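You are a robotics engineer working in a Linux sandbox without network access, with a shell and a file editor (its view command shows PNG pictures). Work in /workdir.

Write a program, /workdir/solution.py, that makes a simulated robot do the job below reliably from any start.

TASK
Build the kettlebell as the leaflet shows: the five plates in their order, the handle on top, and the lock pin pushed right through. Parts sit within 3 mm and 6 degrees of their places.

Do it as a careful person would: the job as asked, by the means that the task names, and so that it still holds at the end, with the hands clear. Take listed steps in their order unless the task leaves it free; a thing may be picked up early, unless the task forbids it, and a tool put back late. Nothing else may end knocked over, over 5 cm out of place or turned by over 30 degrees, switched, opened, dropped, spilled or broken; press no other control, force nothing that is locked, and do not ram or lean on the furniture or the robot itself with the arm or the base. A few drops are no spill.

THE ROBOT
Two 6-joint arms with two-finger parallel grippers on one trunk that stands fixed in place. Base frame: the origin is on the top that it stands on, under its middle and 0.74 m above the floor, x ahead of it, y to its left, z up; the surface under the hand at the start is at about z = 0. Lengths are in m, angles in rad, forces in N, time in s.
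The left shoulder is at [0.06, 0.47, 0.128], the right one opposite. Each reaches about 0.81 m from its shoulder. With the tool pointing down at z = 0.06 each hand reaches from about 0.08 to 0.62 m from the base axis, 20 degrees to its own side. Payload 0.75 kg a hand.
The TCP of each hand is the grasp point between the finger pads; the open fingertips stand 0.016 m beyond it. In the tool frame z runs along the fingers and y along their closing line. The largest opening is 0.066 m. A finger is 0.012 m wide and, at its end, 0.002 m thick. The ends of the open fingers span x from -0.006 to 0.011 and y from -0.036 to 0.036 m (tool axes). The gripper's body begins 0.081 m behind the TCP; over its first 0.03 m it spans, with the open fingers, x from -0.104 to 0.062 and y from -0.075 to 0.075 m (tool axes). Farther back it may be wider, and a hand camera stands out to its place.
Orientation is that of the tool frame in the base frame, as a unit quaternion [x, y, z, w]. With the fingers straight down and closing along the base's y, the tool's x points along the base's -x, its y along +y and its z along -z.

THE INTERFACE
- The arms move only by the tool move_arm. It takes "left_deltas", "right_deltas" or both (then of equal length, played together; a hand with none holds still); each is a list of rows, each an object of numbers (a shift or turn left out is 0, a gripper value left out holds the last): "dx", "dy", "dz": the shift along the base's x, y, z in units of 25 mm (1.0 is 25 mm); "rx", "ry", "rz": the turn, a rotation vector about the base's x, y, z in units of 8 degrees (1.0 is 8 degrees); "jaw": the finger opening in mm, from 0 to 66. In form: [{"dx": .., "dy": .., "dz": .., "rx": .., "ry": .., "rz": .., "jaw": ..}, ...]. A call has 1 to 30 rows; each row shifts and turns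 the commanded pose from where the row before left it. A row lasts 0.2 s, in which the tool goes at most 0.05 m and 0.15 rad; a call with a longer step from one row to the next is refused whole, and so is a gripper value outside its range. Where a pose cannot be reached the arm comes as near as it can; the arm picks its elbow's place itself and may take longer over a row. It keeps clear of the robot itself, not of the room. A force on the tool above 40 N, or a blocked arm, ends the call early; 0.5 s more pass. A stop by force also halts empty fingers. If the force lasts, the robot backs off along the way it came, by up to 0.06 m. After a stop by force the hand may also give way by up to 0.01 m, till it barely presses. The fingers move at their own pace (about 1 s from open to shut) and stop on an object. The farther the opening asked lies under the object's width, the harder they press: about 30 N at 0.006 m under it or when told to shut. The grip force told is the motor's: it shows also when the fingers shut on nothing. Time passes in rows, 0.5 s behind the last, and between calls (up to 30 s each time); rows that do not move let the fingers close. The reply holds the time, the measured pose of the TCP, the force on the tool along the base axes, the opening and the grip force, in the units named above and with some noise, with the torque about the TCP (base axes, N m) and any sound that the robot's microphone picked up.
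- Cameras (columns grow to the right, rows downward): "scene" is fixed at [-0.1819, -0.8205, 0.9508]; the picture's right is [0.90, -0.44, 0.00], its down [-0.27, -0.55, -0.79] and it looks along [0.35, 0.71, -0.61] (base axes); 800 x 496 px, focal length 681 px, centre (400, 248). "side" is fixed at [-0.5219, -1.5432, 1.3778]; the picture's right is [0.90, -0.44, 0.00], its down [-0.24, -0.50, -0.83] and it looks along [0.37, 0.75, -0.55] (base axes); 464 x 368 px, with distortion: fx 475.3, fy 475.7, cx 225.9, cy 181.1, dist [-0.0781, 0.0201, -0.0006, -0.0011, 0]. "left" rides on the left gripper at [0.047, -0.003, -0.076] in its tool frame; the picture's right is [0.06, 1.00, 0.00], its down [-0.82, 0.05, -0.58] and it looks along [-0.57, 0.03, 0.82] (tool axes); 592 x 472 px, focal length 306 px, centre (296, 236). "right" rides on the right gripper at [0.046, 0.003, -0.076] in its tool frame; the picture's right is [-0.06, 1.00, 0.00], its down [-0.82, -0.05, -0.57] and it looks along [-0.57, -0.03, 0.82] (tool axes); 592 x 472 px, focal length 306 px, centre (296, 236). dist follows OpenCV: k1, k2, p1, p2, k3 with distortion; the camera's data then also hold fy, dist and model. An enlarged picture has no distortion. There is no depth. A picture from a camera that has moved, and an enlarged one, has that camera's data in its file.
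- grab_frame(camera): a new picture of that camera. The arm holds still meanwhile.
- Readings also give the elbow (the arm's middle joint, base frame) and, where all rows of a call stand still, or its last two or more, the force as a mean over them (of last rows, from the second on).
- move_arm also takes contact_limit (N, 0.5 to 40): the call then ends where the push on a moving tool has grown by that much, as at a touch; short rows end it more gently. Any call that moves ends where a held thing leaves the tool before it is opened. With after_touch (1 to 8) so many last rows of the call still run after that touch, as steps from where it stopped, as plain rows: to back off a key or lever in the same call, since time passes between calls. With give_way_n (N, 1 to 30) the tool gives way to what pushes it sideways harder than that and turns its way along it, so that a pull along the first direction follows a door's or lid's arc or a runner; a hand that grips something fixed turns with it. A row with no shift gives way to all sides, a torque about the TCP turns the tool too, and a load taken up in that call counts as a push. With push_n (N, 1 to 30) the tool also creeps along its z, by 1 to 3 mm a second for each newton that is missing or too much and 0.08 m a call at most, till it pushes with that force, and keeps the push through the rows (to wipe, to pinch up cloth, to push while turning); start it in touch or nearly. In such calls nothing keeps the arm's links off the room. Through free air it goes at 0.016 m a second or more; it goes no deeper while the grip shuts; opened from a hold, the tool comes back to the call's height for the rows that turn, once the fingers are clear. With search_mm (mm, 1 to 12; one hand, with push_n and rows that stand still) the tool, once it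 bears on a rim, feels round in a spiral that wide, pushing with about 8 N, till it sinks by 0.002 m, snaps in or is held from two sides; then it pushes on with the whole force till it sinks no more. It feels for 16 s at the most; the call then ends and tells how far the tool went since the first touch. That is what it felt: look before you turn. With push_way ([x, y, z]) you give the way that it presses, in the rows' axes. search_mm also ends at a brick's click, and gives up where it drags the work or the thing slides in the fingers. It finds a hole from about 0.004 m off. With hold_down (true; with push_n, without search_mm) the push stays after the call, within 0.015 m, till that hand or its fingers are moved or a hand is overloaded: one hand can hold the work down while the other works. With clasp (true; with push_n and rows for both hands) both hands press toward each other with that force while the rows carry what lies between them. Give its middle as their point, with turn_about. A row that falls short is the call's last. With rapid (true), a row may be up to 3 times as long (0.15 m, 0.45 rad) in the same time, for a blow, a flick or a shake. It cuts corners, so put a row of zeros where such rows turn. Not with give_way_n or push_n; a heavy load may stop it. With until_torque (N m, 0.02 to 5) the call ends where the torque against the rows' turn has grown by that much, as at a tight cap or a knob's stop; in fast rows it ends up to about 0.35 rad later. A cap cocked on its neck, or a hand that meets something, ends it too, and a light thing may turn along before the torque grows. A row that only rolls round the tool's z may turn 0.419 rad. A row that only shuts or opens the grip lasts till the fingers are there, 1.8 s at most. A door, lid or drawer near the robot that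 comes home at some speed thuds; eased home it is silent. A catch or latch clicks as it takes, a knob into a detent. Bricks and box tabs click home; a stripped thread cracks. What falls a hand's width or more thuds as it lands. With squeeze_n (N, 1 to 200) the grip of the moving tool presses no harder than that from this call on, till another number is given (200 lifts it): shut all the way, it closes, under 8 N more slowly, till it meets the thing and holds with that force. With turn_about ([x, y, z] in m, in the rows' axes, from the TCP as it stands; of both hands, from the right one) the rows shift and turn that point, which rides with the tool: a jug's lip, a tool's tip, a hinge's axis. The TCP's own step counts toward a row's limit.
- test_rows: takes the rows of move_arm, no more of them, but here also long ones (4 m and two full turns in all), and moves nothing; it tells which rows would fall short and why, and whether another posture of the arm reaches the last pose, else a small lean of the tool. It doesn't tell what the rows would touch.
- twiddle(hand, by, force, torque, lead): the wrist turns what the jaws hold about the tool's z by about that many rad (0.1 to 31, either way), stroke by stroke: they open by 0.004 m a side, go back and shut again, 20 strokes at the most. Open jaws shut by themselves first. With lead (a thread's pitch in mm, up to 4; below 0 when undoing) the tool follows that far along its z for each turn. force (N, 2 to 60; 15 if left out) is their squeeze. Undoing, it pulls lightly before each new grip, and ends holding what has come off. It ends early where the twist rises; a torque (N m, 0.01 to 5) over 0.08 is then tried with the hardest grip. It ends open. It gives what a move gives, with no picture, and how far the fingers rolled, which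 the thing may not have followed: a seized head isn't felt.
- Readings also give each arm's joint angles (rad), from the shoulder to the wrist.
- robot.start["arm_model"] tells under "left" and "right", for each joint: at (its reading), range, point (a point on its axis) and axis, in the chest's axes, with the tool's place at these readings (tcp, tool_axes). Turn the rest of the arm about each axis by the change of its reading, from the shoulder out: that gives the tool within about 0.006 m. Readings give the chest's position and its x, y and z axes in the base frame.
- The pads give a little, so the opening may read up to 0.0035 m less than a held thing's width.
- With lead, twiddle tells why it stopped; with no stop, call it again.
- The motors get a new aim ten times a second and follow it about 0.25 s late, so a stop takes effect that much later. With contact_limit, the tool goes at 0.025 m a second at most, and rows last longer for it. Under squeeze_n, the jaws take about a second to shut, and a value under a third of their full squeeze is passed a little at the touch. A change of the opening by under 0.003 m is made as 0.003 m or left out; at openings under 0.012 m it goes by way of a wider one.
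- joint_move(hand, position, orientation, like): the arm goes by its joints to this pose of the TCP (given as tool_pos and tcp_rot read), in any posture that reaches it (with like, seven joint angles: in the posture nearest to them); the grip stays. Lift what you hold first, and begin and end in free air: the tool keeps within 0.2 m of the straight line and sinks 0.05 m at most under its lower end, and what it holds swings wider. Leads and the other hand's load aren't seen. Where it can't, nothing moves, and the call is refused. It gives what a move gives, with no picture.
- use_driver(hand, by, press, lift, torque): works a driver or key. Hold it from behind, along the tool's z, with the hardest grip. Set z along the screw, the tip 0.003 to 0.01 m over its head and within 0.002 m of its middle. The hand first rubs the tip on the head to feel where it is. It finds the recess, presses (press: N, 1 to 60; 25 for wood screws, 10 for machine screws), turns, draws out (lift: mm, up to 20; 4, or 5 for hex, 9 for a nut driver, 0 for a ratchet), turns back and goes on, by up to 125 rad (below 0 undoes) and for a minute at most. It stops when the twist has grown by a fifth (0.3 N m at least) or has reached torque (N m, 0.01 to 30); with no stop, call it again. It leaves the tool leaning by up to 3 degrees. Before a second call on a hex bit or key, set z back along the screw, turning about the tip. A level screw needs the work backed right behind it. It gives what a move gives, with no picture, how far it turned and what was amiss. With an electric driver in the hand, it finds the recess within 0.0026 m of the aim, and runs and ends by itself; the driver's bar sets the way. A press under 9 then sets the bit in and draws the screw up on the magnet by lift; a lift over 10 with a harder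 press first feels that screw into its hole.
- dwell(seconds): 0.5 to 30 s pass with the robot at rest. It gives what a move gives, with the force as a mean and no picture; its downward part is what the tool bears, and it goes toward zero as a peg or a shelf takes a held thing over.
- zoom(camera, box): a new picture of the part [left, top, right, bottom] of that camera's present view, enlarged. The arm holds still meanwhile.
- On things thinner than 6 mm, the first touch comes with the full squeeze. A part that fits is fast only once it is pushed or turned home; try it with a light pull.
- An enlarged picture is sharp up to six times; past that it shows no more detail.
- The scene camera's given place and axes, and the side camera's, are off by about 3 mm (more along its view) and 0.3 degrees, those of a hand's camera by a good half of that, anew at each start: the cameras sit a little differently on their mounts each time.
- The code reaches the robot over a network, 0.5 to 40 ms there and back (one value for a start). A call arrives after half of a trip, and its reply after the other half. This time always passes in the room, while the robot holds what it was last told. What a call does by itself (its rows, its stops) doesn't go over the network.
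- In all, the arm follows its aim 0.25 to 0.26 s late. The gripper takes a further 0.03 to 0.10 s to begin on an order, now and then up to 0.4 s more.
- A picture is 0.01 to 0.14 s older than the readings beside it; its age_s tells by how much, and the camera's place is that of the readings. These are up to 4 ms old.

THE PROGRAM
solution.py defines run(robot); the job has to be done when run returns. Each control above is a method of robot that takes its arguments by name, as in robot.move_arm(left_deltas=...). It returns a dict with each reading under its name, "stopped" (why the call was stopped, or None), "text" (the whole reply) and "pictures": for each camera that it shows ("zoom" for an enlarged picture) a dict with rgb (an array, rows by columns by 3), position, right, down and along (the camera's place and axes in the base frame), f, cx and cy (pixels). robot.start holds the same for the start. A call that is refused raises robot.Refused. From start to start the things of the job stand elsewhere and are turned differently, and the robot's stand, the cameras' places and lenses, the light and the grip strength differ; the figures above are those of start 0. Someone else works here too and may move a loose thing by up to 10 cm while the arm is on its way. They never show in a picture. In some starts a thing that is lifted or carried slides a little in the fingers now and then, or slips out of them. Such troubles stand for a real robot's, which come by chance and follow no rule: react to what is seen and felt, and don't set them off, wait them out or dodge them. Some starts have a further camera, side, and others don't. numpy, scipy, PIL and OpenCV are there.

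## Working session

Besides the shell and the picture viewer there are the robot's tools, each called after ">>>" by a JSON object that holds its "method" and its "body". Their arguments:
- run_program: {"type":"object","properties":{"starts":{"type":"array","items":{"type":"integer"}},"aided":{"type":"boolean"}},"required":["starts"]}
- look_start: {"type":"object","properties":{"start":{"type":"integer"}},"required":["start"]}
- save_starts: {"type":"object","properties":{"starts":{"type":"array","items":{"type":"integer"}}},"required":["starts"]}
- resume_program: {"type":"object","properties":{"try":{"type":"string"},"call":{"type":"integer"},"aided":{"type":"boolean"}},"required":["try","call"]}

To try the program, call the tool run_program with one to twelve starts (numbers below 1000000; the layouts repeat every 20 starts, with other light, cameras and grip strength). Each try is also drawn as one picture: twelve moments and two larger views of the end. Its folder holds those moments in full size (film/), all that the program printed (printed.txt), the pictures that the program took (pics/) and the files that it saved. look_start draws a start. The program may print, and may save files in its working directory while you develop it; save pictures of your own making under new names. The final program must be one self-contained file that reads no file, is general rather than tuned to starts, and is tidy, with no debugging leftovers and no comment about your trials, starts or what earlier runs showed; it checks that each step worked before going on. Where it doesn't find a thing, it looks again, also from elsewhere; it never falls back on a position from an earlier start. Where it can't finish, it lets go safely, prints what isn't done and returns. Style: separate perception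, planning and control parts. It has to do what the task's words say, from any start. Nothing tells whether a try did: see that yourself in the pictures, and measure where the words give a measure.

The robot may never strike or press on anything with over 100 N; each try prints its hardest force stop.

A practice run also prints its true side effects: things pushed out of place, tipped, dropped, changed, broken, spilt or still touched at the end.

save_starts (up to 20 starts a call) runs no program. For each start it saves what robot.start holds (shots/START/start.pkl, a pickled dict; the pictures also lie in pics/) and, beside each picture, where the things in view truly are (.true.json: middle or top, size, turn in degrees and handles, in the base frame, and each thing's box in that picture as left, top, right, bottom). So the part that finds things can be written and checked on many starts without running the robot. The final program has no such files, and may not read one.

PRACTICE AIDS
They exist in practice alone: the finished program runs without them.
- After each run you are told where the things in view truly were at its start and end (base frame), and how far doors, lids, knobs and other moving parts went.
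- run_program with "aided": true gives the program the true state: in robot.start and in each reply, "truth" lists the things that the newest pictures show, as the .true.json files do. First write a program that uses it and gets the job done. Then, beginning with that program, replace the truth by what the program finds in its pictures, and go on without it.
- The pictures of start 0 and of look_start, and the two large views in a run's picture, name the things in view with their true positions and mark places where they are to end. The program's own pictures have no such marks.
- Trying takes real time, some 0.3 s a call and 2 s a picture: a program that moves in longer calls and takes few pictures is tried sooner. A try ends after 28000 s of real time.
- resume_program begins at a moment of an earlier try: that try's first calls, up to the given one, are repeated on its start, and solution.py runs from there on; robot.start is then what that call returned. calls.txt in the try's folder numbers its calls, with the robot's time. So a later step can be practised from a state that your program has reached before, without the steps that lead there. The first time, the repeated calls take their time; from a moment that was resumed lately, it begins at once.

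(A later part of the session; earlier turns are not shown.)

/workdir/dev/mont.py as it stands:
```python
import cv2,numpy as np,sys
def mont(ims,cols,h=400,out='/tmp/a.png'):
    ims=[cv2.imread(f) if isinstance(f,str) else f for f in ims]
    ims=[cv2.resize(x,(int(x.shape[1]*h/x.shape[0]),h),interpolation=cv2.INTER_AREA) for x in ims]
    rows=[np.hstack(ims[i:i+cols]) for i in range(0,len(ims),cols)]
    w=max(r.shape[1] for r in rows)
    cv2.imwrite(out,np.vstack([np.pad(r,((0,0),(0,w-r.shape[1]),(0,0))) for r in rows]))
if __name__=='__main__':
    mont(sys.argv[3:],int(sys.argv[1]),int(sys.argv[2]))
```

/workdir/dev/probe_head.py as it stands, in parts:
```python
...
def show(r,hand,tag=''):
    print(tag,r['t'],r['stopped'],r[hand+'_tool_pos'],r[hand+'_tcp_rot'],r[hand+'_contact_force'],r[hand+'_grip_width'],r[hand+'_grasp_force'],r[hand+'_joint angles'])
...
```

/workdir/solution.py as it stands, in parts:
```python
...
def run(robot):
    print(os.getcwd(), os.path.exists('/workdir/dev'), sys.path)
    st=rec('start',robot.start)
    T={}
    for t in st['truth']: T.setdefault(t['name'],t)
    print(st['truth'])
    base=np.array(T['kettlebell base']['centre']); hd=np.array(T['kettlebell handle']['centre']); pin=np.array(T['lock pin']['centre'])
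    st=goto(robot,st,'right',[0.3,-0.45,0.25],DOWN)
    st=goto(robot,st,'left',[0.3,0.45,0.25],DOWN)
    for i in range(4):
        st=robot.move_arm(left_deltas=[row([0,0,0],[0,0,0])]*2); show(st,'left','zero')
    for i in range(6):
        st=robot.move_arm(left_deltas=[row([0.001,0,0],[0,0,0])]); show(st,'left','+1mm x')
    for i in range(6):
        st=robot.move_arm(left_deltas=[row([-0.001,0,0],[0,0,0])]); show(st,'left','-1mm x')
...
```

View /tmp/a.png

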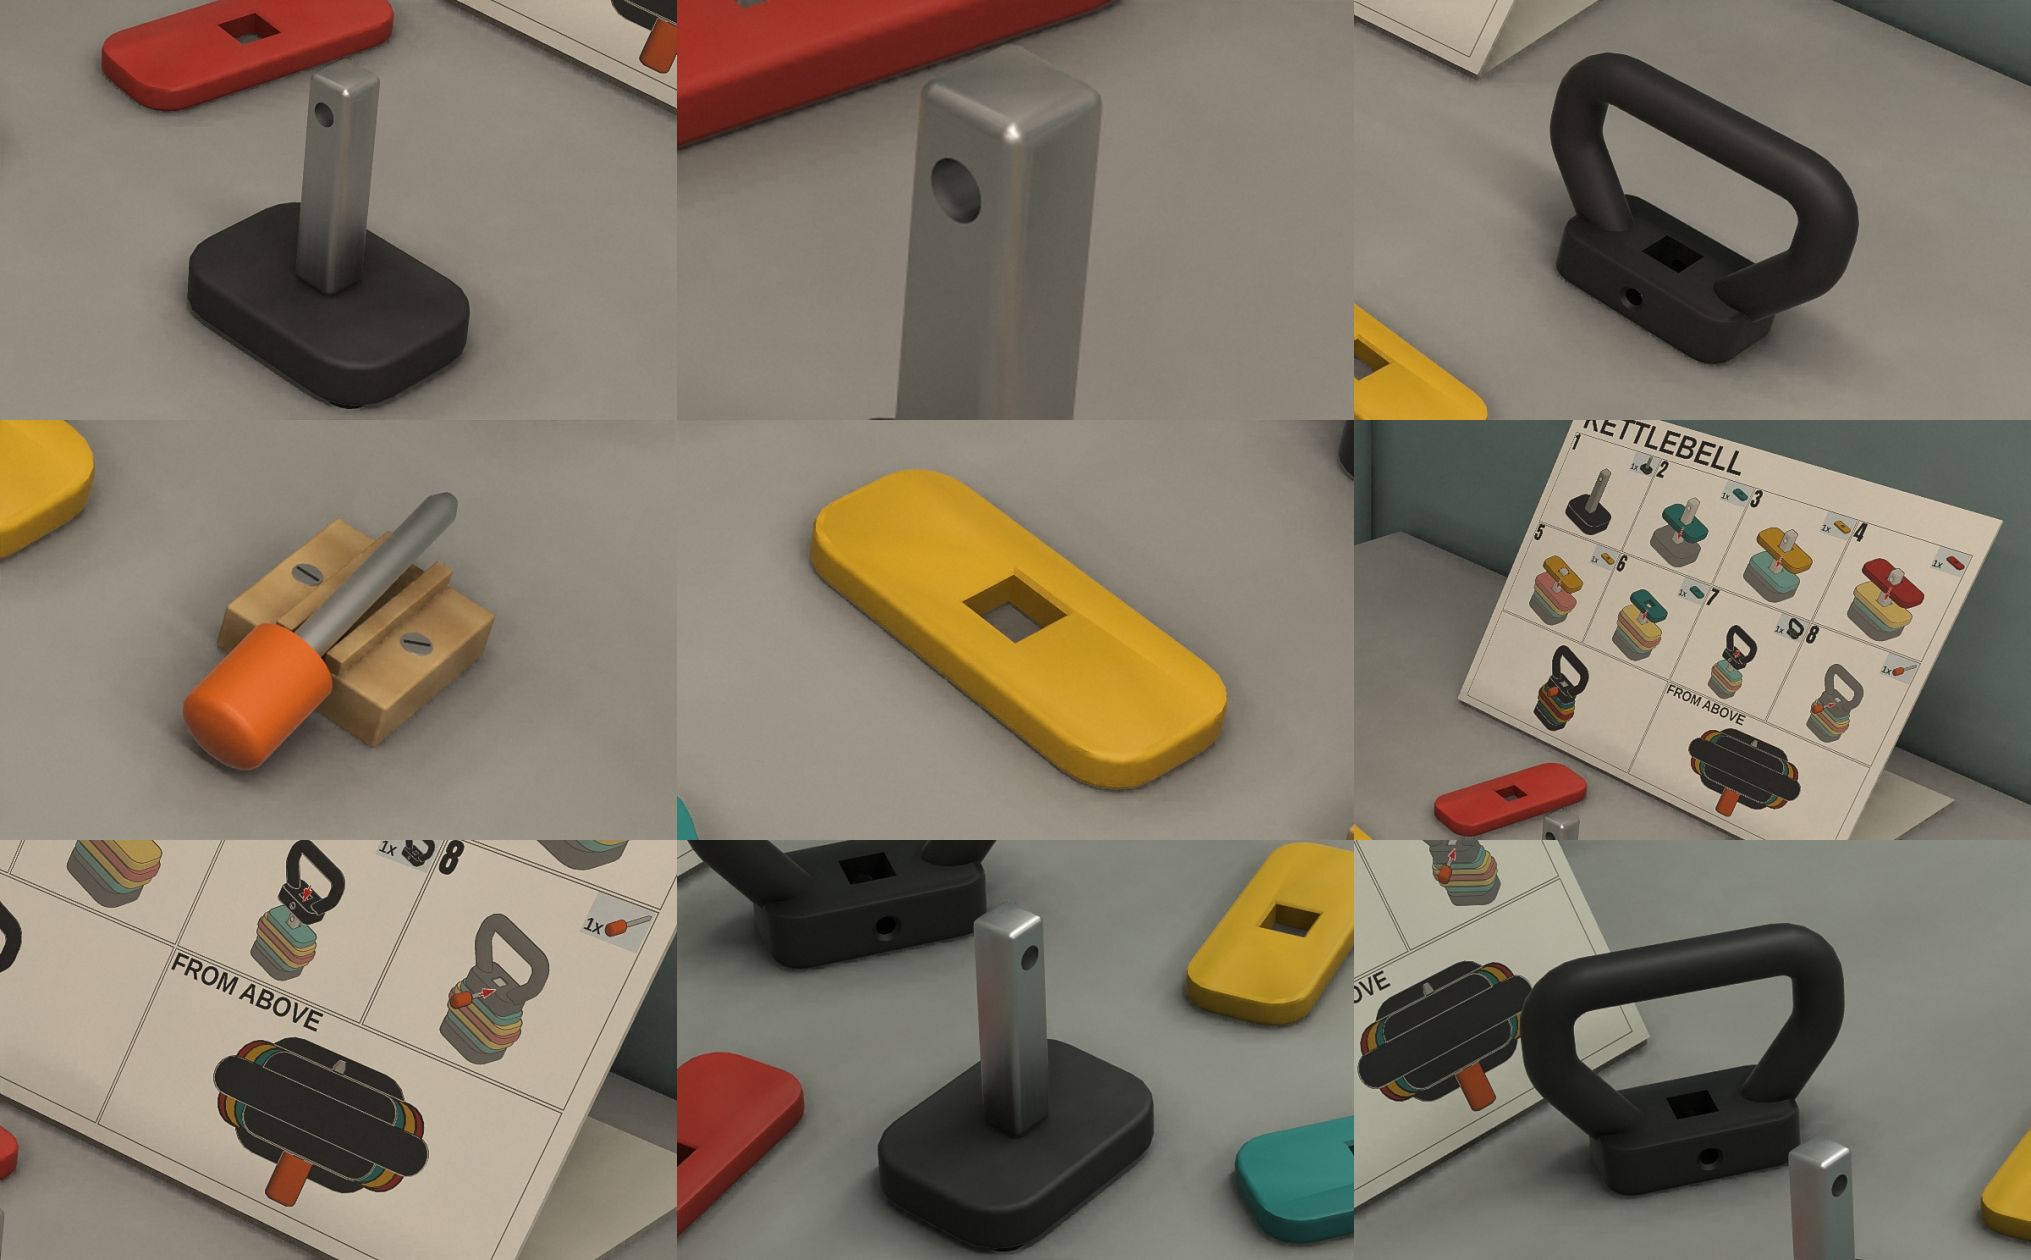

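```bash
cd /workdir; cat > dev/fit0.py <<'E'
"""dev: generic shape fitter used to measure the parts"""
import numpy as np, cv2, json, pickle
from scipy.spatial.transform import Rotation as Rot
from scipy.spatial import ConvexHull
from scipy.optimize import least_squares
from scipy.ndimage import map_coordinates, gaussian_filter1d
def loadpic(path):
    d=json.load(open(path.replace('.png','.json'))); d={k:(np.array(v) if isinstance(v,list) else v) for k,v in d.items()}
    d['rgb']=cv2.imread(path)[:,:,::-1].copy(); return d
def camR(p):
    R=np.array([p['right'],p['down'],p['along']]).T
    u,_,v=np.linalg.svd(R); return u@v
def proj(p,P):
    c=(np.atleast_2d(P)-p['position'])@camR(p)
    return np.c_[p['cx']+p['f']*c[:,0]/c[:,2],p['cy']+p['f']*c[:,1]/c[:,2]]
def back(p,uv,z):
    uv=np.atleast_2d(uv); d=np.c_[(uv[:,0]-p['cx'])/p['f'],(uv[:,1]-p['cy'])/p['f'],np.ones(len(uv))]@camR(p).T
    t=(z-p['position'][2])/d[:,2]; return p['position']+d*t[:,None]
def rect(p,O,U,V,su,sv,res):
    """orthographic resample of plane O+uU+vV"""
    u=np.arange(-su,su,res); v=np.arange(sv,-sv,-res); uu,vv=np.meshgrid(u,v)
    P=np.array(O)+uu.reshape(-1,1)*np.array(U)+vv.reshape(-1,1)*np.array(V)
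    q=proj(p,P).reshape(len(v),len(u),2).astype(np.float32)-0.5
    im=cv2.remap(p['rgb'],q[...,0],q[...,1],cv2.INTER_CUBIC)[:,:,::-1].copy()
    return im
def grid(im,su,sv,res,step=0.01,gain=1.0):
    im=np.clip(255*(im/255.)**gain,0,255).astype(np.uint8); o=im.copy()
    for k in range(-30,31):
        x=int(round((k*step+su)/res)); y=int(round((sv-k*step)/res))
        cv2.line(o,(x,0),(x,9999),(255,255,0) if k else (0,0,255),1); cv2.line(o,(0,y),(9999,y),(255,255,0) if k else (0,0,255),1)
    return cv2.addWeighted(o,0.4,im,0.6,0)
E
python3 - <<'E'
import sys; sys.path.insert(0,'dev')
from fit0 import *
from mont import mont
p=loadpic('runs/004_start9/pics/053_zoom.png'); a=np.radians(-96); U=np.array([np.cos(a),np.sin(a),0]); V=np.array([-U[1],U[0],0]); Z=np.array([0,0,1.])
A=grid(rect(p,[0.325,-0.065,0.013],U,V,0.08,0.05,0.00016),0.08,0.05,0.00016)
p=loadpic('runs/004_start9/pics/051_zoom.png'); a=np.radians(87); U=np.array([np.cos(a),np.sin(a),0]); V=np.array([-U[1],U[0],0])
B=grid(rect(p,[0.487,-0.126,0.06],U,Z,0.1,0.0625,0.0002),0.1,0.0625,0.0002,gain=0.5)
C=grid(rect(p,np.array([0.487,-0.126,0.03]),U,V,0.08,0.05,0.00016),0.08,0.05,0.00016,gain=0.5)
p=loadpic('runs/004_start9/pics/049_zoom.png')
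D=grid(rect(p,[0.346,0.13,0.02],[0,1,0],[-1,0,0],0.08,0.05,0.00016),0.08,0.05,0.00016,gain=0.5)
mont([A,B,C,D],2,625)
E
```

```text
(no output)
```

View /tmp/a.png

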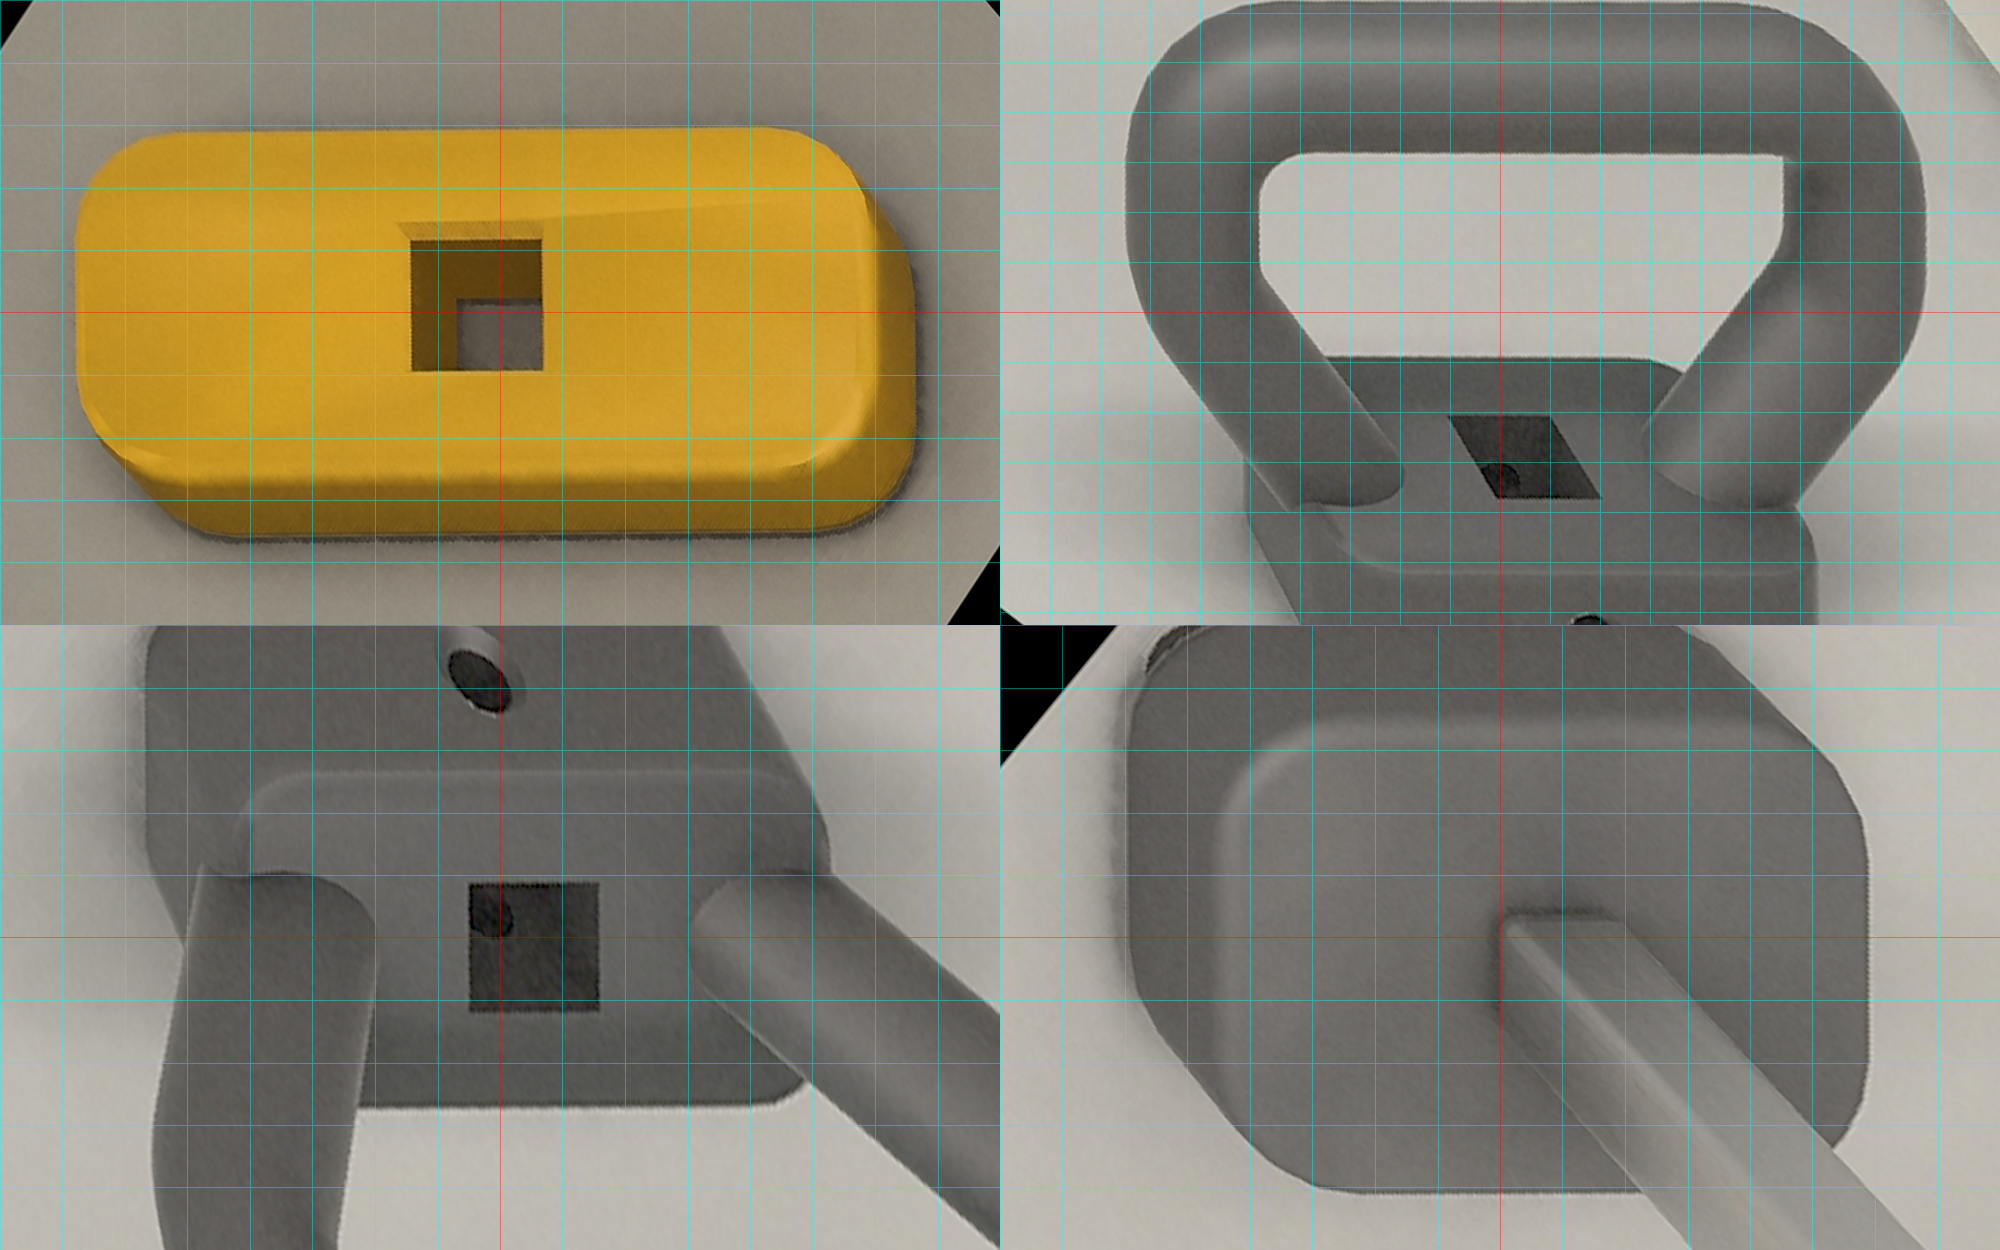

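```bash
cd /workdir; mkdir -p src; cat > src/a_base.py <<'E'
"""Builds the kettlebell: five plates and the handle go over the post, the pin locks them."""
import itertools
from dataclasses import dataclass, field

import cv2
import numpy as np
from scipy.ndimage import gaussian_filter1d
from scipy.spatial import ConvexHull
from scipy.spatial.transform import Rotation

MM = 0.001
DEG = np.pi / 180
X, Y, Z = np.eye(3)


# ----------------------------------------------------------------------------------------------
# Geometry: poses are 4 x 4 matrices
# ----------------------------------------------------------------------------------------------

def pose(position=(0, 0, 0), rotation=None):
    result = np.eye(4)
    result[:3, 3] = position
    if rotation is not None:
        result[:3, :3] = rotation
    return result


def turn(rotvec):
    return Rotation.from_rotvec(rotvec).as_matrix()


def rotvec(matrix):
    return Rotation.from_matrix(matrix[:3, :3]).as_rotvec()


def spin(axis, angle):
    return pose(rotation=turn(np.asarray(axis) * angle))


def inv(frame):
    return pose(-frame[:3, :3].T @ frame[:3, 3], frame[:3, :3].T)


def apply(frame, points):
    return np.asarray(points) @ frame[:3, :3].T + frame[:3, 3]


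def shifted(frame, shift):
    return pose(frame[:3, 3] + shift, frame[:3, :3])


def nudged(frame, step):
    """The frame shifted by step[:3] and turned about its own origin by step[3:]."""
    return pose(frame[:3, 3] + step[:3], turn(step[3:]) @ frame[:3, :3])


def step_between(start, end):
    return np.r_[end[:3, 3] - start[:3, 3], rotvec(end[:3, :3] @ start[:3, :3].T)]


def gap_between(start, end):
    """Distance and angle between two poses."""
    step = step_between(start, end)
    return np.linalg.norm(step[:3]), np.linalg.norm(step[3:])


def unit(vector):
    return vector / np.maximum(np.linalg.norm(vector, axis=-1, keepdims=True), 1e-12)


def heading(frame):
    return np.arctan2(frame[1, 0], frame[0, 0])


def standing(x, y, yaw, z=0.0):
    return pose((x, y, z), turn(Z * yaw))


def tilt_of(frame):
    return np.arccos(np.clip(frame[2, 2], -1, 1))

E
cat > src/b_shapes.py <<'E'

# ----------------------------------------------------------------------------------------------
# Shapes of the parts
# ----------------------------------------------------------------------------------------------

class Solid:
    """A convex piece of a part. Its tone names the picture channel in which its outline shows."""

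    def __init__(self, vertices, tone=None):
        hull = ConvexHull(vertices)
        self.vertices = hull.points[hull.vertices]
        self.planes = np.unique(np.round(hull.equations, 5), axis=0)
        self.tone = tone

    def entry(self, origin, rays, margin):
        """For rays origin + s * ray: the s at which each enters the solid, else infinity."""
        slope = rays @ self.planes[:, :3].T
        room = margin - self.planes[:, 3] - self.planes[:, :3] @ origin
        s = room / np.where(np.abs(slope) < 1e-12, 1e-12, slope)
        enter = np.where(slope < 0, s, -np.inf).max(axis=1)
        leave = np.where(slope >= 0, s, np.inf).min(axis=1)
        return np.where((enter < leave) & (leave > 0), enter, np.inf)

    def distance(self, points):
        return (points @ self.planes[:, :3].T + self.planes[:, 3]).max(axis=1)


@dataclass
class Rim:
    """The edge of a hole, seen while the face that it lies in is turned to the camera."""
    points: np.ndarray
    facing: np.ndarray
    tone: str


@dataclass
class Shape:
    solids: list
    rims: list = field(default_factory=list)


def rounded_rectangle(length, width, radius, z, facets=5):
    arc = np.linspace(0, np.pi / 2, facets + 1)
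    corner = np.c_[length / 2 - radius + radius * np.cos(arc), width / 2 - radius + radius * np.sin(arc)]
    ring = np.vstack([corner, corner[::-1] * (-1, 1), -corner, corner[::-1] * (1, -1)])
    return np.c_[ring, np.full(len(ring), z)]


def rounded_block(length, width, radius, bottom, top, edge, tone):
    rings = []
    for angle in np.linspace(0, np.pi / 2, 3):
        inset, drop = edge * (1 - np.cos(angle)), edge * (1 - np.sin(angle))
        for z in (bottom + drop, top - drop):
            rings.append(rounded_rectangle(length - 2 * inset, width - 2 * inset, radius - inset, z))
    return Solid(np.vstack(rings) * MM, tone)


def circle(centre, axis, radius, facets=24):
    u = unit(np.cross(axis, Y if abs(axis[1]) < 0.9 else X))
    angles = np.linspace(0, 2 * np.pi, facets, endpoint=False)[:, None]
    return np.asarray(centre) + radius * (np.cos(angles) * u + np.sin(angles) * np.cross(axis, u))


def square(side, z):
    return np.array([(1, 1, 0), (-1, 1, 0), (-1, -1, 0), (1, -1, 0)]) * side / 2 + Z * z


def lathed(profile, tone):
    """A solid round the x axis from (x, radius) pairs."""
    return Solid(np.vstack([circle(X * x, X, radius) for x, radius in profile]) * MM, tone)


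def tube(path, radius, tone):
    path = np.asarray(path, float)
    ways = unit(np.diff(path, axis=0))
    tangents = unit(np.vstack([ways[:1], ways[:-1] + ways[1:], ways[-1:]]))
    rings = [circle(point, tangent, radius) for point, tangent in zip(path, tangents)]
    return [Solid(np.vstack(pair) * MM, tone) for pair in zip(rings, rings[1:])]


def box(low, high):
    return Solid(np.array(list(itertools.product(*zip(low, high)))) * MM)

E
cat > src/c_track.py <<'E'

# ----------------------------------------------------------------------------------------------
# Perception: pictures, and the fit of a part's outline to the edges in them
# ----------------------------------------------------------------------------------------------

# Mixes of red, green and blue that fall from the inside of an outline to its outside.
TONES = {
    "teal": (-1.0, 0.55, 0.45), "yellow": (0.55, 0.45, -1.0), "red": (1.0, -0.55, -0.45),
    "orange": (1.0, -0.2, -0.8), "dark": (-0.33, -0.34, -0.33), "light": (0.33, 0.34, 0.33),
}


class View:
    """A picture with its camera; `frame` takes camera coordinates to the base frame."""

    def __init__(self, picture):
        axes = np.array([picture["right"], picture["down"], picture["along"]]).T
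        self.frame = pose(picture["position"], Rotation.from_matrix(axes).as_matrix())
        self.f = float(picture["f"])
        self.centre = np.array([picture["cx"], picture["cy"]], float)
        self.rgb = np.asarray(picture["rgb"], np.float32)
        self.size = np.array(self.rgb.shape[1::-1])
        self.blockers = []

    def pixels(self, points):
        """Where points given in camera coordinates show."""
        return self.centre + self.f * points[..., :2] / np.maximum(points[..., 2:], 1e-3)

    def project(self, points):
        return self.pixels(apply(inv(self.frame), points))

    def inside(self, pixels, border=0):
        return ((pixels > border) & (pixels < self.size - border)).all(axis=-1)

    def rays(self, pixels):
        pixels = np.asarray(pixels, float)
        flat = (pixels - self.centre) / self.f
        return np.concatenate([flat, np.ones(pixels.shape[:-1] + (1,))], axis=-1) @ self.frame[:3, :3].T

    def on_level(self, pixels, z):
        rays = self.rays(pixels)
        return self.frame[:3, 3] + rays * (z - self.frame[2, 3]) / np.minimum(rays[..., 2:], -1e-3)

    def sample(self, pixels):
        grid = (pixels - 0.5).astype(np.float32)
        return cv2.remap(self.rgb, grid[..., 0], grid[..., 1], cv2.INTER_LINEAR, borderMode=cv2.BORDER_REPLICATE)


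@dataclass
class Outline:
    """Points along a part's visible edges (part frame), with the outward way in the picture."""
    points: np.ndarray
    normals: np.ndarray
    tones: np.ndarray

    def only(self, keep):
        return Outline(self.points[keep], self.normals[keep], self.tones[keep])


def along_ring(ring, view, in_camera, spacing):
    """Evenly spaced points on a closed convex ring and their outward normals in the picture."""
    closed = np.vstack([ring, ring[:1]])
    way = np.r_[0, np.cumsum(np.linalg.norm(np.diff(closed, axis=0), axis=1))]
    count = max(16, int(way[-1] / spacing))
    at = (np.arange(count) + 0.5) * way[-1] / count
    points = np.c_[tuple(np.interp(at, way, closed[:, i]) for i in range(3))]
    corners = view.pixels(apply(in_camera, closed))
    sides = np.diff(corners, axis=0)
    sense = np.sign(np.sum(corners[:-1, 0] * sides[:, 1] - corners[:-1, 1] * sides[:, 0]))
    normals = unit(np.c_[sides[:, 1], -sides[:, 0]]) * sense
    return points, normals[np.searchsorted(way, at) - 1]


def hidden(view, points, blockers, margin):
    """Which points (base frame) lie behind one of the (shape, pose) blockers."""
    result = np.zeros(len(points), bool)
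    for shape, frame in blockers:
        eye = apply(inv(frame), view.frame[:3, 3])
        rays = apply(inv(frame), points) - eye
        for solid in shape.solids:
            result |= solid.entry(eye, rays, margin) < 1
    return result


def outline_of(shape, frame, view, blockers=()):
    in_camera = inv(view.frame) @ frame
    eye = inv(in_camera)[:3, 3]
    spacing = np.clip(4 * np.linalg.norm(eye) / view.f, 0.5 * MM, 6 * MM)
    points, normals, tones, owners = [np.zeros((0, 3))], [np.zeros((0, 2))], [], []
    for index, solid in enumerate(shape.solids):
        corners = apply(in_camera, solid.vertices)
        if solid.tone is None or corners[:, 2].min() < 5 * MM:
            continue
        hull = cv2.convexHull(view.pixels(corners).astype(np.float32), returnPoints=False)[:, 0]
        ring, outward = along_ring(solid.vertices[hull], view, in_camera, spacing)
        points.append(ring), normals.append(outward)
        tones += [solid.tone] * len(ring)
        owners += [index] * len(ring)
    for rim in shape.rims:
        if unit(eye - rim.points.mean(axis=0)) @ rim.facing > 0.25:
            ring, outward = along_ring(rim.points, view, in_camera, spacing / 2)
            points.append(ring), normals.append(-outward)
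            tones += [rim.tone] * len(ring)
            owners += [-1] * len(ring)
    outline = Outline(np.vstack(points), np.vstack(normals), np.array(tones))
    keep = view.inside(view.pixels(apply(in_camera, outline.points)), 3)
    outline, owners = outline.only(keep), np.array(owners, int)[keep]
    keep = ~hidden(view, apply(frame, outline.points), [*view.blockers, *blockers], 1.5 * MM)
    rays = outline.points - eye
    short_of_face = 1 - 2 * MM / np.linalg.norm(rays, axis=1)
    for index, solid in enumerate(shape.solids):
        entry = solid.entry(eye, rays, 0.3 * MM)
        merges = (outline.tones == solid.tone) & (owners >= 0) & np.isfinite(entry)
        keep &= (owners == index) | ~(merges | (entry < short_of_face))
    return outline.only(keep)


def find_edges(view, pixels, outline, reach):
    """Offset along each normal to the best edge within reach, and how strong that edge is."""
    offsets = np.arange(-reach - 3, reach + 3.1, 0.5)
    colours = view.sample(pixels[:, None] + offsets[:, None] * outline.normals[:, None])
    slopes = -gaussian_filter1d(colours, 1.8, axis=1, order=1, mode="nearest") * 2
    mixes = np.array([TONES.get(tone, TONES["light"]) for tone in outline.tones]).reshape(-1, 3)
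    fall = np.einsum("nkc,nc->nk", slopes, mixes)
    steel = outline.tones == "steel"
    fall[steel] = np.linalg.norm(slopes[steel], axis=2) / np.sqrt(3)
    peaks = (fall >= np.roll(fall, 1, axis=1)) & (fall > np.roll(fall, -1, axis=1)) & (np.abs(offsets) <= reach)
    score = np.where(peaks, np.sqrt(np.maximum(fall, 0)) * (1 - 0.5 * (offsets / reach) ** 2), 0)
    best = np.clip(score.argmax(axis=1), 1, len(offsets) - 2)
    rows = np.arange(len(best))
    before, peak, after = fall[rows, best - 1], fall[rows, best], fall[rows, best + 1]
    fraction = (before - after) / np.minimum(2 * (before - 2 * peak + after), -1e-6)
    return offsets[best] + 0.5 * np.clip(fraction, -1, 1), np.where(score[rows, best] > 0, peak, 0)


@dataclass
class Fit:
    frame: np.ndarray
    support: float  # share of the outline that lies on an edge
    count: int      # outline points that do


def edge_equations(shape, frame, view, blockers, reach, edges=None):
    """Finds the edges near a posed shape. Gives its outline, the edges' places and their weights."""
    outline = outline_of(shape, frame, view, blockers)
    if len(outline.points) == 0:
        return outline, np.zeros((0, 2)), np.zeros(0)
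    pixels = view.project(apply(frame, outline.points))
    offsets, strength = find_edges(view, pixels, outline, reach)
    return outline, pixels + offsets[:, None] * outline.normals, np.clip((strength - 1.0) / 4.0, 0, 1)


def misses(frame, view, outline, edges):
    """How far the edges lie from the outline (pixels), and its change with a step of the pose."""
    world = apply(frame, outline.points)
    camera = apply(inv(view.frame), world)
    miss = np.sum((edges - view.pixels(camera)) * outline.normals, axis=1)
    slant = np.sum(outline.normals * camera[:, :2], axis=1) / camera[:, 2]
    gradient = (np.c_[outline.normals, -slant] * view.f / camera[:, 2:]) @ view.frame[:3, :3].T
    return miss, np.c_[gradient, np.cross(world - frame[:3, 3], gradient)]


def fit_pose(pieces, guess, views, slack, reaches=(12, 6, 3, 2), blockers=()):
    """Fits a rigid group of (shape, pose in the group) pieces to the edges in the views.

    slack: how far the pose may be from the guess, as six standard deviations (m and rad, base axes).
    """
    frame, stiffness = guess, np.diag(1 / np.square(slack))
    support, count = 0.0, 0
    for reach in reaches:
        found = []
        for view, (index, (shape, place)) in itertools.product(views, enumerate(pieces)):
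            others = [(s, frame @ p) for i, (s, p) in enumerate(pieces) if i != index]
            outline, edges, weights = edge_equations(shape, frame @ place, view, [*blockers, *others], reach)
            outline.points = apply(place, outline.points)
            found.append((view, outline, edges, weights))
        weights = np.concatenate([f[3] for f in found])
        if len(weights) < 12:
            return Fit(frame, 0.0, 0)
        for width in np.geomspace(reach, max(reach / 3, 0.8), 5):
            miss, slope = (np.concatenate(a) for a in zip(*(misses(frame, *f[:3]) for f in found)))
            weight = weights / (1 + (miss / width) ** 2) ** 2 / max(1.0, width) ** 2
            normal = slope.T @ (slope * weight[:, None]) + stiffness
            pull = slope.T @ (weight * miss) - stiffness @ step_between(guess, frame)
            frame = nudged(frame, np.linalg.solve(normal, pull))
        good = (np.abs(miss) < 1.2) & (weights > 0.1)
        support, count = good.mean(), int(good.sum())
    return Fit(frame, support, count)

E
cat > dev/lib.py <<'E'
import glob, json, pickle, sys, os
for _f in sorted(glob.glob('/workdir/src/*.py')): exec(compile(open(_f).read(),_f,'exec'))
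sys.path.insert(0,'/workdir/dev')
from mont import mont
np.set_printoptions(precision=2,suppress=True,linewidth=170)
def loadpic(path):
    d=json.load(open(path.replace('.png','.json'))); d={k:(np.array(v) if isinstance(v,list) else v) for k,v in d.items()}
    d['rgb']=cv2.imread(path)[:,:,::-1].copy(); return d
def draw(view,items,scale=1,gain=1.0,blockers=(),im=None):
    if im is None:
        im=(255*(view.rgb[:,:,::-1]/255)**gain).astype(np.uint8); im=cv2.resize(im,None,fx=scale,fy=scale,interpolation=cv2.INTER_CUBIC)
    for i,(s,T) in enumerate(items):
        o=outline_of(s,T,view,[x for j,x in enumerate(items) if j!=i]+list(blockers))
        for u in view.project(apply(T,o.points)): cv2.circle(im,(int((u[0]*scale-.5)*16),int((u[1]*scale-.5)*16)),14,(255,0,255),-1,cv2.LINE_AA,4)
    return im
def truth(i):
    T={}
    for f in glob.glob(f'/workdir/shots/{i%20}/pics/*.true.json'):
        for t in json.load(open(f))['things']: T[(t['name'],tuple(t['centre']))]=t
    return list(T.values())
def six(T): return np.r_[T[:3,3]*1000,np.degrees(rotvec(T))]
E
cat > dev/shapefit.py <<'E'
exec(open('/workdir/dev/lib.py').read())
from scipy.optimize import least_squares
from scipy.spatial import cKDTree
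def plate(p,L=128,tone='yellow'):
    return Shape([rounded_block(L+p['dL'],p['W'],p['r'],0,p['H'],p['e'],tone)],[Rim(square(p['hole'],p['H'])*MM,Z,tone)])
def base(p):
    return Shape([rounded_block(p['L'],p['W'],p['r'],p['z0'],p['H'],p['e'],'dark'),rounded_block(p['s'],p['s'],p['pe']+.01,p['H']-2,116,p['pe'],'steel')],
      [Rim(circle((0,s*p['s']/2,p['hz']),Y,p['hr'])*MM,s*Y,'light') for s in (1,-1)])
def handle(p):
    a=np.array([p['x0'],p['z0']]); c=np.array([p['x1'],p['z1']]); t=np.array([p['x2'],p['z2']]); 
    def bend(A,B,C,d,n=4):
        s=B+unit(A-B)*d; e=B+unit(C-B)*d
        return [(1-u)**2*s+2*u*(1-u)*B+u*u*e for u in np.linspace(0,1,n)]
    half=[a]+bend(a,c,t,p['d1'],3)+bend(c,t,np.array([0,p['z2']]),p['d2'],5)
    path=[(x,0,z) for x,z in half]+[(-x,0,z) for x,z in half[::-1]]
    handle.half=half
    return Shape([rounded_block(p['L'],p['W'],p['r'],0,p['H'],p['e'],'dark')]+tube(path,p['tr'],'dark'),
      [Rim(square(p['hole'],p['H'])*MM,Z,'light')])
def pin(p):
    k=p['k'];R=p['R'];e=p['e']
    return Shape([lathed([(-k,R-p['er']),(-k+e*.3,R-p['er']*.3),(-k+e,R),(-p['f'],R),(0,R-p['f'])],'orange'),lathed([(0,p['s']),(p['l']-p['c'],p['s']),(p['l'],p['t'])],'steel')])
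def refine(make,p,free,obs,rounds=3,reach=(10,5,3,3),slack=(.01,.01,.004,.004,.004,.05)):
    """obs: list of [views,frame]"""
    for rd in range(rounds):
        sh=make(p); data=[]
        for o in obs:
            o[1]=fit_pose([(sh,np.eye(4))],o[1],o[0],np.array(slack),reaches=(30,20,12,6,4) if rd==0 else (4,3)).frame
            for v in o[0]:
                ol,ed,w=edge_equations(sh,o[1],v,[],reach[min(rd,3)]); k=w>0.3
                data.append((o,v,ed[k],ol.normals[k]))
        def res(x):
            q=dict(p); q.update(zip(free,x[:len(free)])); sh=make(q); out=[]
            for o,v,ed,nn in data:
                i=[id(a) for a in obs].index(id(o)); T=nudged(o[1],x[len(free)+6*i:][:6]*[MM,MM,MM,DEG,DEG,DEG])
                ol=outline_of(sh,T,v); uv=v.project(apply(T,ol.points))
                d,j=cKDTree(np.c_[uv,ol.normals*8]).query(np.c_[ed,nn*8]); out.append(np.sum((ed-uv[j])*ol.normals[j],1))
            xs=x[len(free):].reshape(-1,6)
            return np.concatenate(out+[(xs/(np.array(slack)/[MM,MM,MM,DEG,DEG,DEG])).ravel()*3])
        x=np.r_[[p[k] for k in free],np.zeros(6*len(obs))].astype(float)
        for it in range(3):
            r=res(x); J=np.array([(res(x+0.1*e)-r)/0.1 for e in np.eye(len(x))]).T
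            w=1/(1+(r/(2 if rd==0 else .8))**2)*(np.abs(J).max(1)<30); x=x-np.linalg.solve(J.T@(J*w[:,None])+np.eye(len(x))*.5,J.T@(w*r))
        p.update(zip(free,x[:len(free)]))
        for i,o in enumerate(obs): o[1]=nudged(o[1],x[len(free)+6*i:][:6]*[MM,MM,MM,DEG,DEG,DEG])
        print({k:round(float(v),2) for k,v in p.items()},'med',np.median(np.abs(r)).round(3))
    return p
def V(s,n): return View(loadpic(f'/workdir/runs/004_start{s}/pics/{n:03d}_zoom.png'))
def tr(s,name): return [t for t in truth(s) if t['name']==name]
def recentre(v,T,P,uv=None):
    return T
if __name__=='__main__':
    ims=[]
    what=sys.argv[1]
    if what=='plate':
        obs=[[[V(s,53)],standing(*c,np.radians(y))] for s,c,y in[(9,(.325,-.065),-96),(2,(.303,-.211),-75),(4,(.457,.007),-29)]]
        p=dict(dL=0,W=56,r=16,H=13,e=1.5,hole=21); mk=plate; free=['W','r','H','e','hole']
    if what=='base':
        obs=[[[V(s,49),V(s,50)],standing(*tr(s,'kettlebell base')[0]['centre'][:2],np.radians(-90))] for s in(9,2,4)]
        p=dict(L=104,W=76,r=20,z0=1,H=20,e=2.5,s=19.5,pe=2,hz=100,hr=4.6); mk=base; free=[k for k in p if k!='L']
    if what=='handle':
        obs=[[[V(s,51)],standing(*tr(s,'kettlebell handle')[0]['centre'][:2],np.radians(tr(s,'kettlebell handle')[0]['yaw']))] for s in(9,2,4)]
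        p=dict(L=96,W=56,r=12,H=28,e=2,hole=21,tr=12,x0=36,z0=24,x1=70,z1=68,x2=69,z2=109,d1=12,d2=24); mk=handle; free=[k for k in p if k not in('z0',)]
    if what=='pin':
        obs=[[[V(s,52)],pose(tr(s,'lock pin')[0]['centre'],turn(-Y*13*DEG))@pose((-0.017,0,0))] for s in(9,2,4)]
        p=dict(k=30,R=11,e=4,er=5,f=.5,s=4,l=64,c=5,t=2); mk=pin; free=list(p)
    from scipy.optimize import minimize
    for o in obs:   # coarse image shift
        sh=mk(p); best=None
        for dx in np.arange(-14,15,2):
            for dy in np.arange(-14,15,2):
                T=shifted(o[1],[dx*MM,dy*MM,0]); ol,ed,w=edge_equations(sh,T,o[0][0],[],5); sc=w.sum()
                if best is None or sc>best[0]: best=(sc,T)
        o[1]=best[1]
    refine(mk,p,free,obs,4)
    for o in obs:
        print(six(o[1]))
        for v in o[0]: ims.append(draw(v,[(mk(p),o[1])],gain=.6))
    if what=='handle': print(np.round(handle.half,1).tolist())
    mont(ims,3,420,f'/tmp/{what}.png')
E
time (python3 dev/shapefit.py plate & python3 dev/shapefit.py base >/tmp/b.txt; wait; cat /tmp/b.txt; python3 dev/shapefit.py pin > /tmp/p.txt & python3 dev/shapefit.py handle; wait; cat /tmp/p.txt); python3 -c "
import cv2,numpy as np
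cv2.imwrite('/tmp/a.png',np.vstack([cv2.imread(f'/tmp/{w}.png') for w in ['base','handle','pin']]))"
```

```text
{'dL': 0.0, 'W': 55.28, 'r': 16.43, 'H': 10.02, 'e': -0.46, 'hole': 21.23} med 0.184
{'dL': 0.0, 'W': 55.14, 'r': 16.38, 'H': 9.89, 'e': -0.57, 'hole': 21.26} med 0.101
{'dL': 0.0, 'W': 55.06, 'r': 16.33, 'H': 9.88, 'e': -0.6, 'hole': 21.27} med 0.098
{'dL': 0.0, 'W': 55.02, 'r': 16.31, 'H': 9.87, 'e': -0.62, 'hole': 21.27} med 0.098
[333.22 -57.18  -3.46   0.3   -0.17 -95.43]
[ 315.66 -224.6    -7.39   -0.04   -0.38  -75.13]
[451.9   16.85  -8.5    0.16   0.26 -28.52]
{'L': 104.0, 'W': 76.77, 'r': 22.03, 'z0': -0.44, 'H': 21.04, 'e': 3.53, 's': 20.2, 'pe': 3.27, 'hz': 101.14, 'hr': 4.98} med 0.284
{'L': 104.0, 'W': 76.3, 'r': 21.66, 'z0': 0.9, 'H': 21.59, 'e': 3.14, 's': 20.2, 'pe': 3.21, 'hz': 101.78, 'hr': 4.98} med 0.217
{'L': 104.0, 'W': 76.12, 'r': 21.67, 'z0': 1.59, 'H': 21.71, 'e': 2.71, 's': 20.17, 'pe': 3.19, 'hz': 101.9, 'hr': 4.98} med 0.181
{'L': 104.0, 'W': 76.1, 'r': 21.78, 'z0': 1.8, 'H': 21.85, 'e': 2.72, 's': 20.15, 'pe': 3.18, 'hz': 101.92, 'hr': 4.97} med 0.174
[347.21 135.29   1.25   0.08   0.14 -89.71]
[301.71 -24.13  -1.61   0.    -0.02 -90.03]
[343.81 133.25  -1.27   0.12   0.2  -90.04]
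{'L': 99.6, 'W': 56.88, 'r': 13.99, 'H': 29.24, 'e': 3.69, 'hole': 21.12, 'tr': 12.65, 'x0': 36.84, 'z0': 24.0, 'x1': 68.25, 'z1': 65.43, 'x2': 66.38, 'z2': 107.51, 'd1': 10.71, 'd2': 21.96} med 0.227
{'L': 100.35, 'W': 57.32, 'r': 14.98, 'H': 28.91, 'e': 3.8, 'hole': 21.19, 'tr': 12.67, 'x0': 37.17, 'z0': 24.0, 'x1': 67.86, 'z1': 64.45, 'x2': 66.89, 'z2': 107.13, 'd1': 8.73, 'd2': 22.36} med 0.158
{'L': 100.35, 'W': 57.3, 'r': 14.89, 'H': 28.84, 'e': 3.68, 'hole': 21.21, 'tr': 12.67, 'x0': 37.31, 'z0': 24.0, 'x1': 67.65, 'z1': 64.11, 'x2': 67.22, 'z2': 106.97, 'd1': 7.61, 'd2': 22.63} med 0.148
{'L': 100.28, 'W': 57.24, 'r': 14.73, 'H': 28.8, 'e': 3.56, 'hole': 21.23, 'tr': 12.67, 'x0': 37.41, 'z0': 24.0, 'x1': 67.54, 'z1': 63.92, 'x2': 67.55, 'z2': 106.87, 'd1': 7.13, 'd2': 22.99} med 0.139
[ 506.76 -112.86  -12.84   -0.01   -0.39   87.53]
[ 480.12 -128.11  -14.47   -0.35   -0.14   58.87]
[ 431.69 -110.62  -14.42   -0.01   -0.56  177.63]
[[37.4, 24.0], [63.2, 58.2], [66.5, 64.3], [67.5, 71.1], [67.5, 83.9], [66.1, 93.9], [61.8, 101.1], [54.6, 105.4], [44.6, 106.9]]
{'k': 29.26, 'R': 10.96, 'e': 3.16, 'er': 3.44, 'f': -0.03, 's': 4.02, 'l': 63.89, 'c': 4.1, 't': 1.99} med 0.197
{'k': 29.04, 'R': 10.96, 'e': 2.82, 'er': 2.92, 'f': -0.04, 's': 4.02, 'l': 63.87, 'c': 4.09, 't': 2.01} med 0.145
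{'k': 28.97, 'R': 10.96, 'e': 2.75, 'er': 2.79, 'f': -0.04, 's': 4.02, 'l': 63.88, 'c': 4.08, 't': 2.0} med 0.136
{'k': 28.96, 'R': 10.96, 'e': 2.73, 'er': 2.76, 'f': -0.05, 's': 4.02, 'l': 63.88, 'c': 4.08, 't': 2.0} med 0.137
[ 315.86 -197.33   20.08   -0.07  -13.04    0.22]
[ 266.16 -346.56   21.07   -0.24  -12.8    -0.31]
[ 314.07 -197.5    14.81    0.08  -12.7     0.26]
real	0m39.647s
user	0m50.997s
sys	0m3.173s
```

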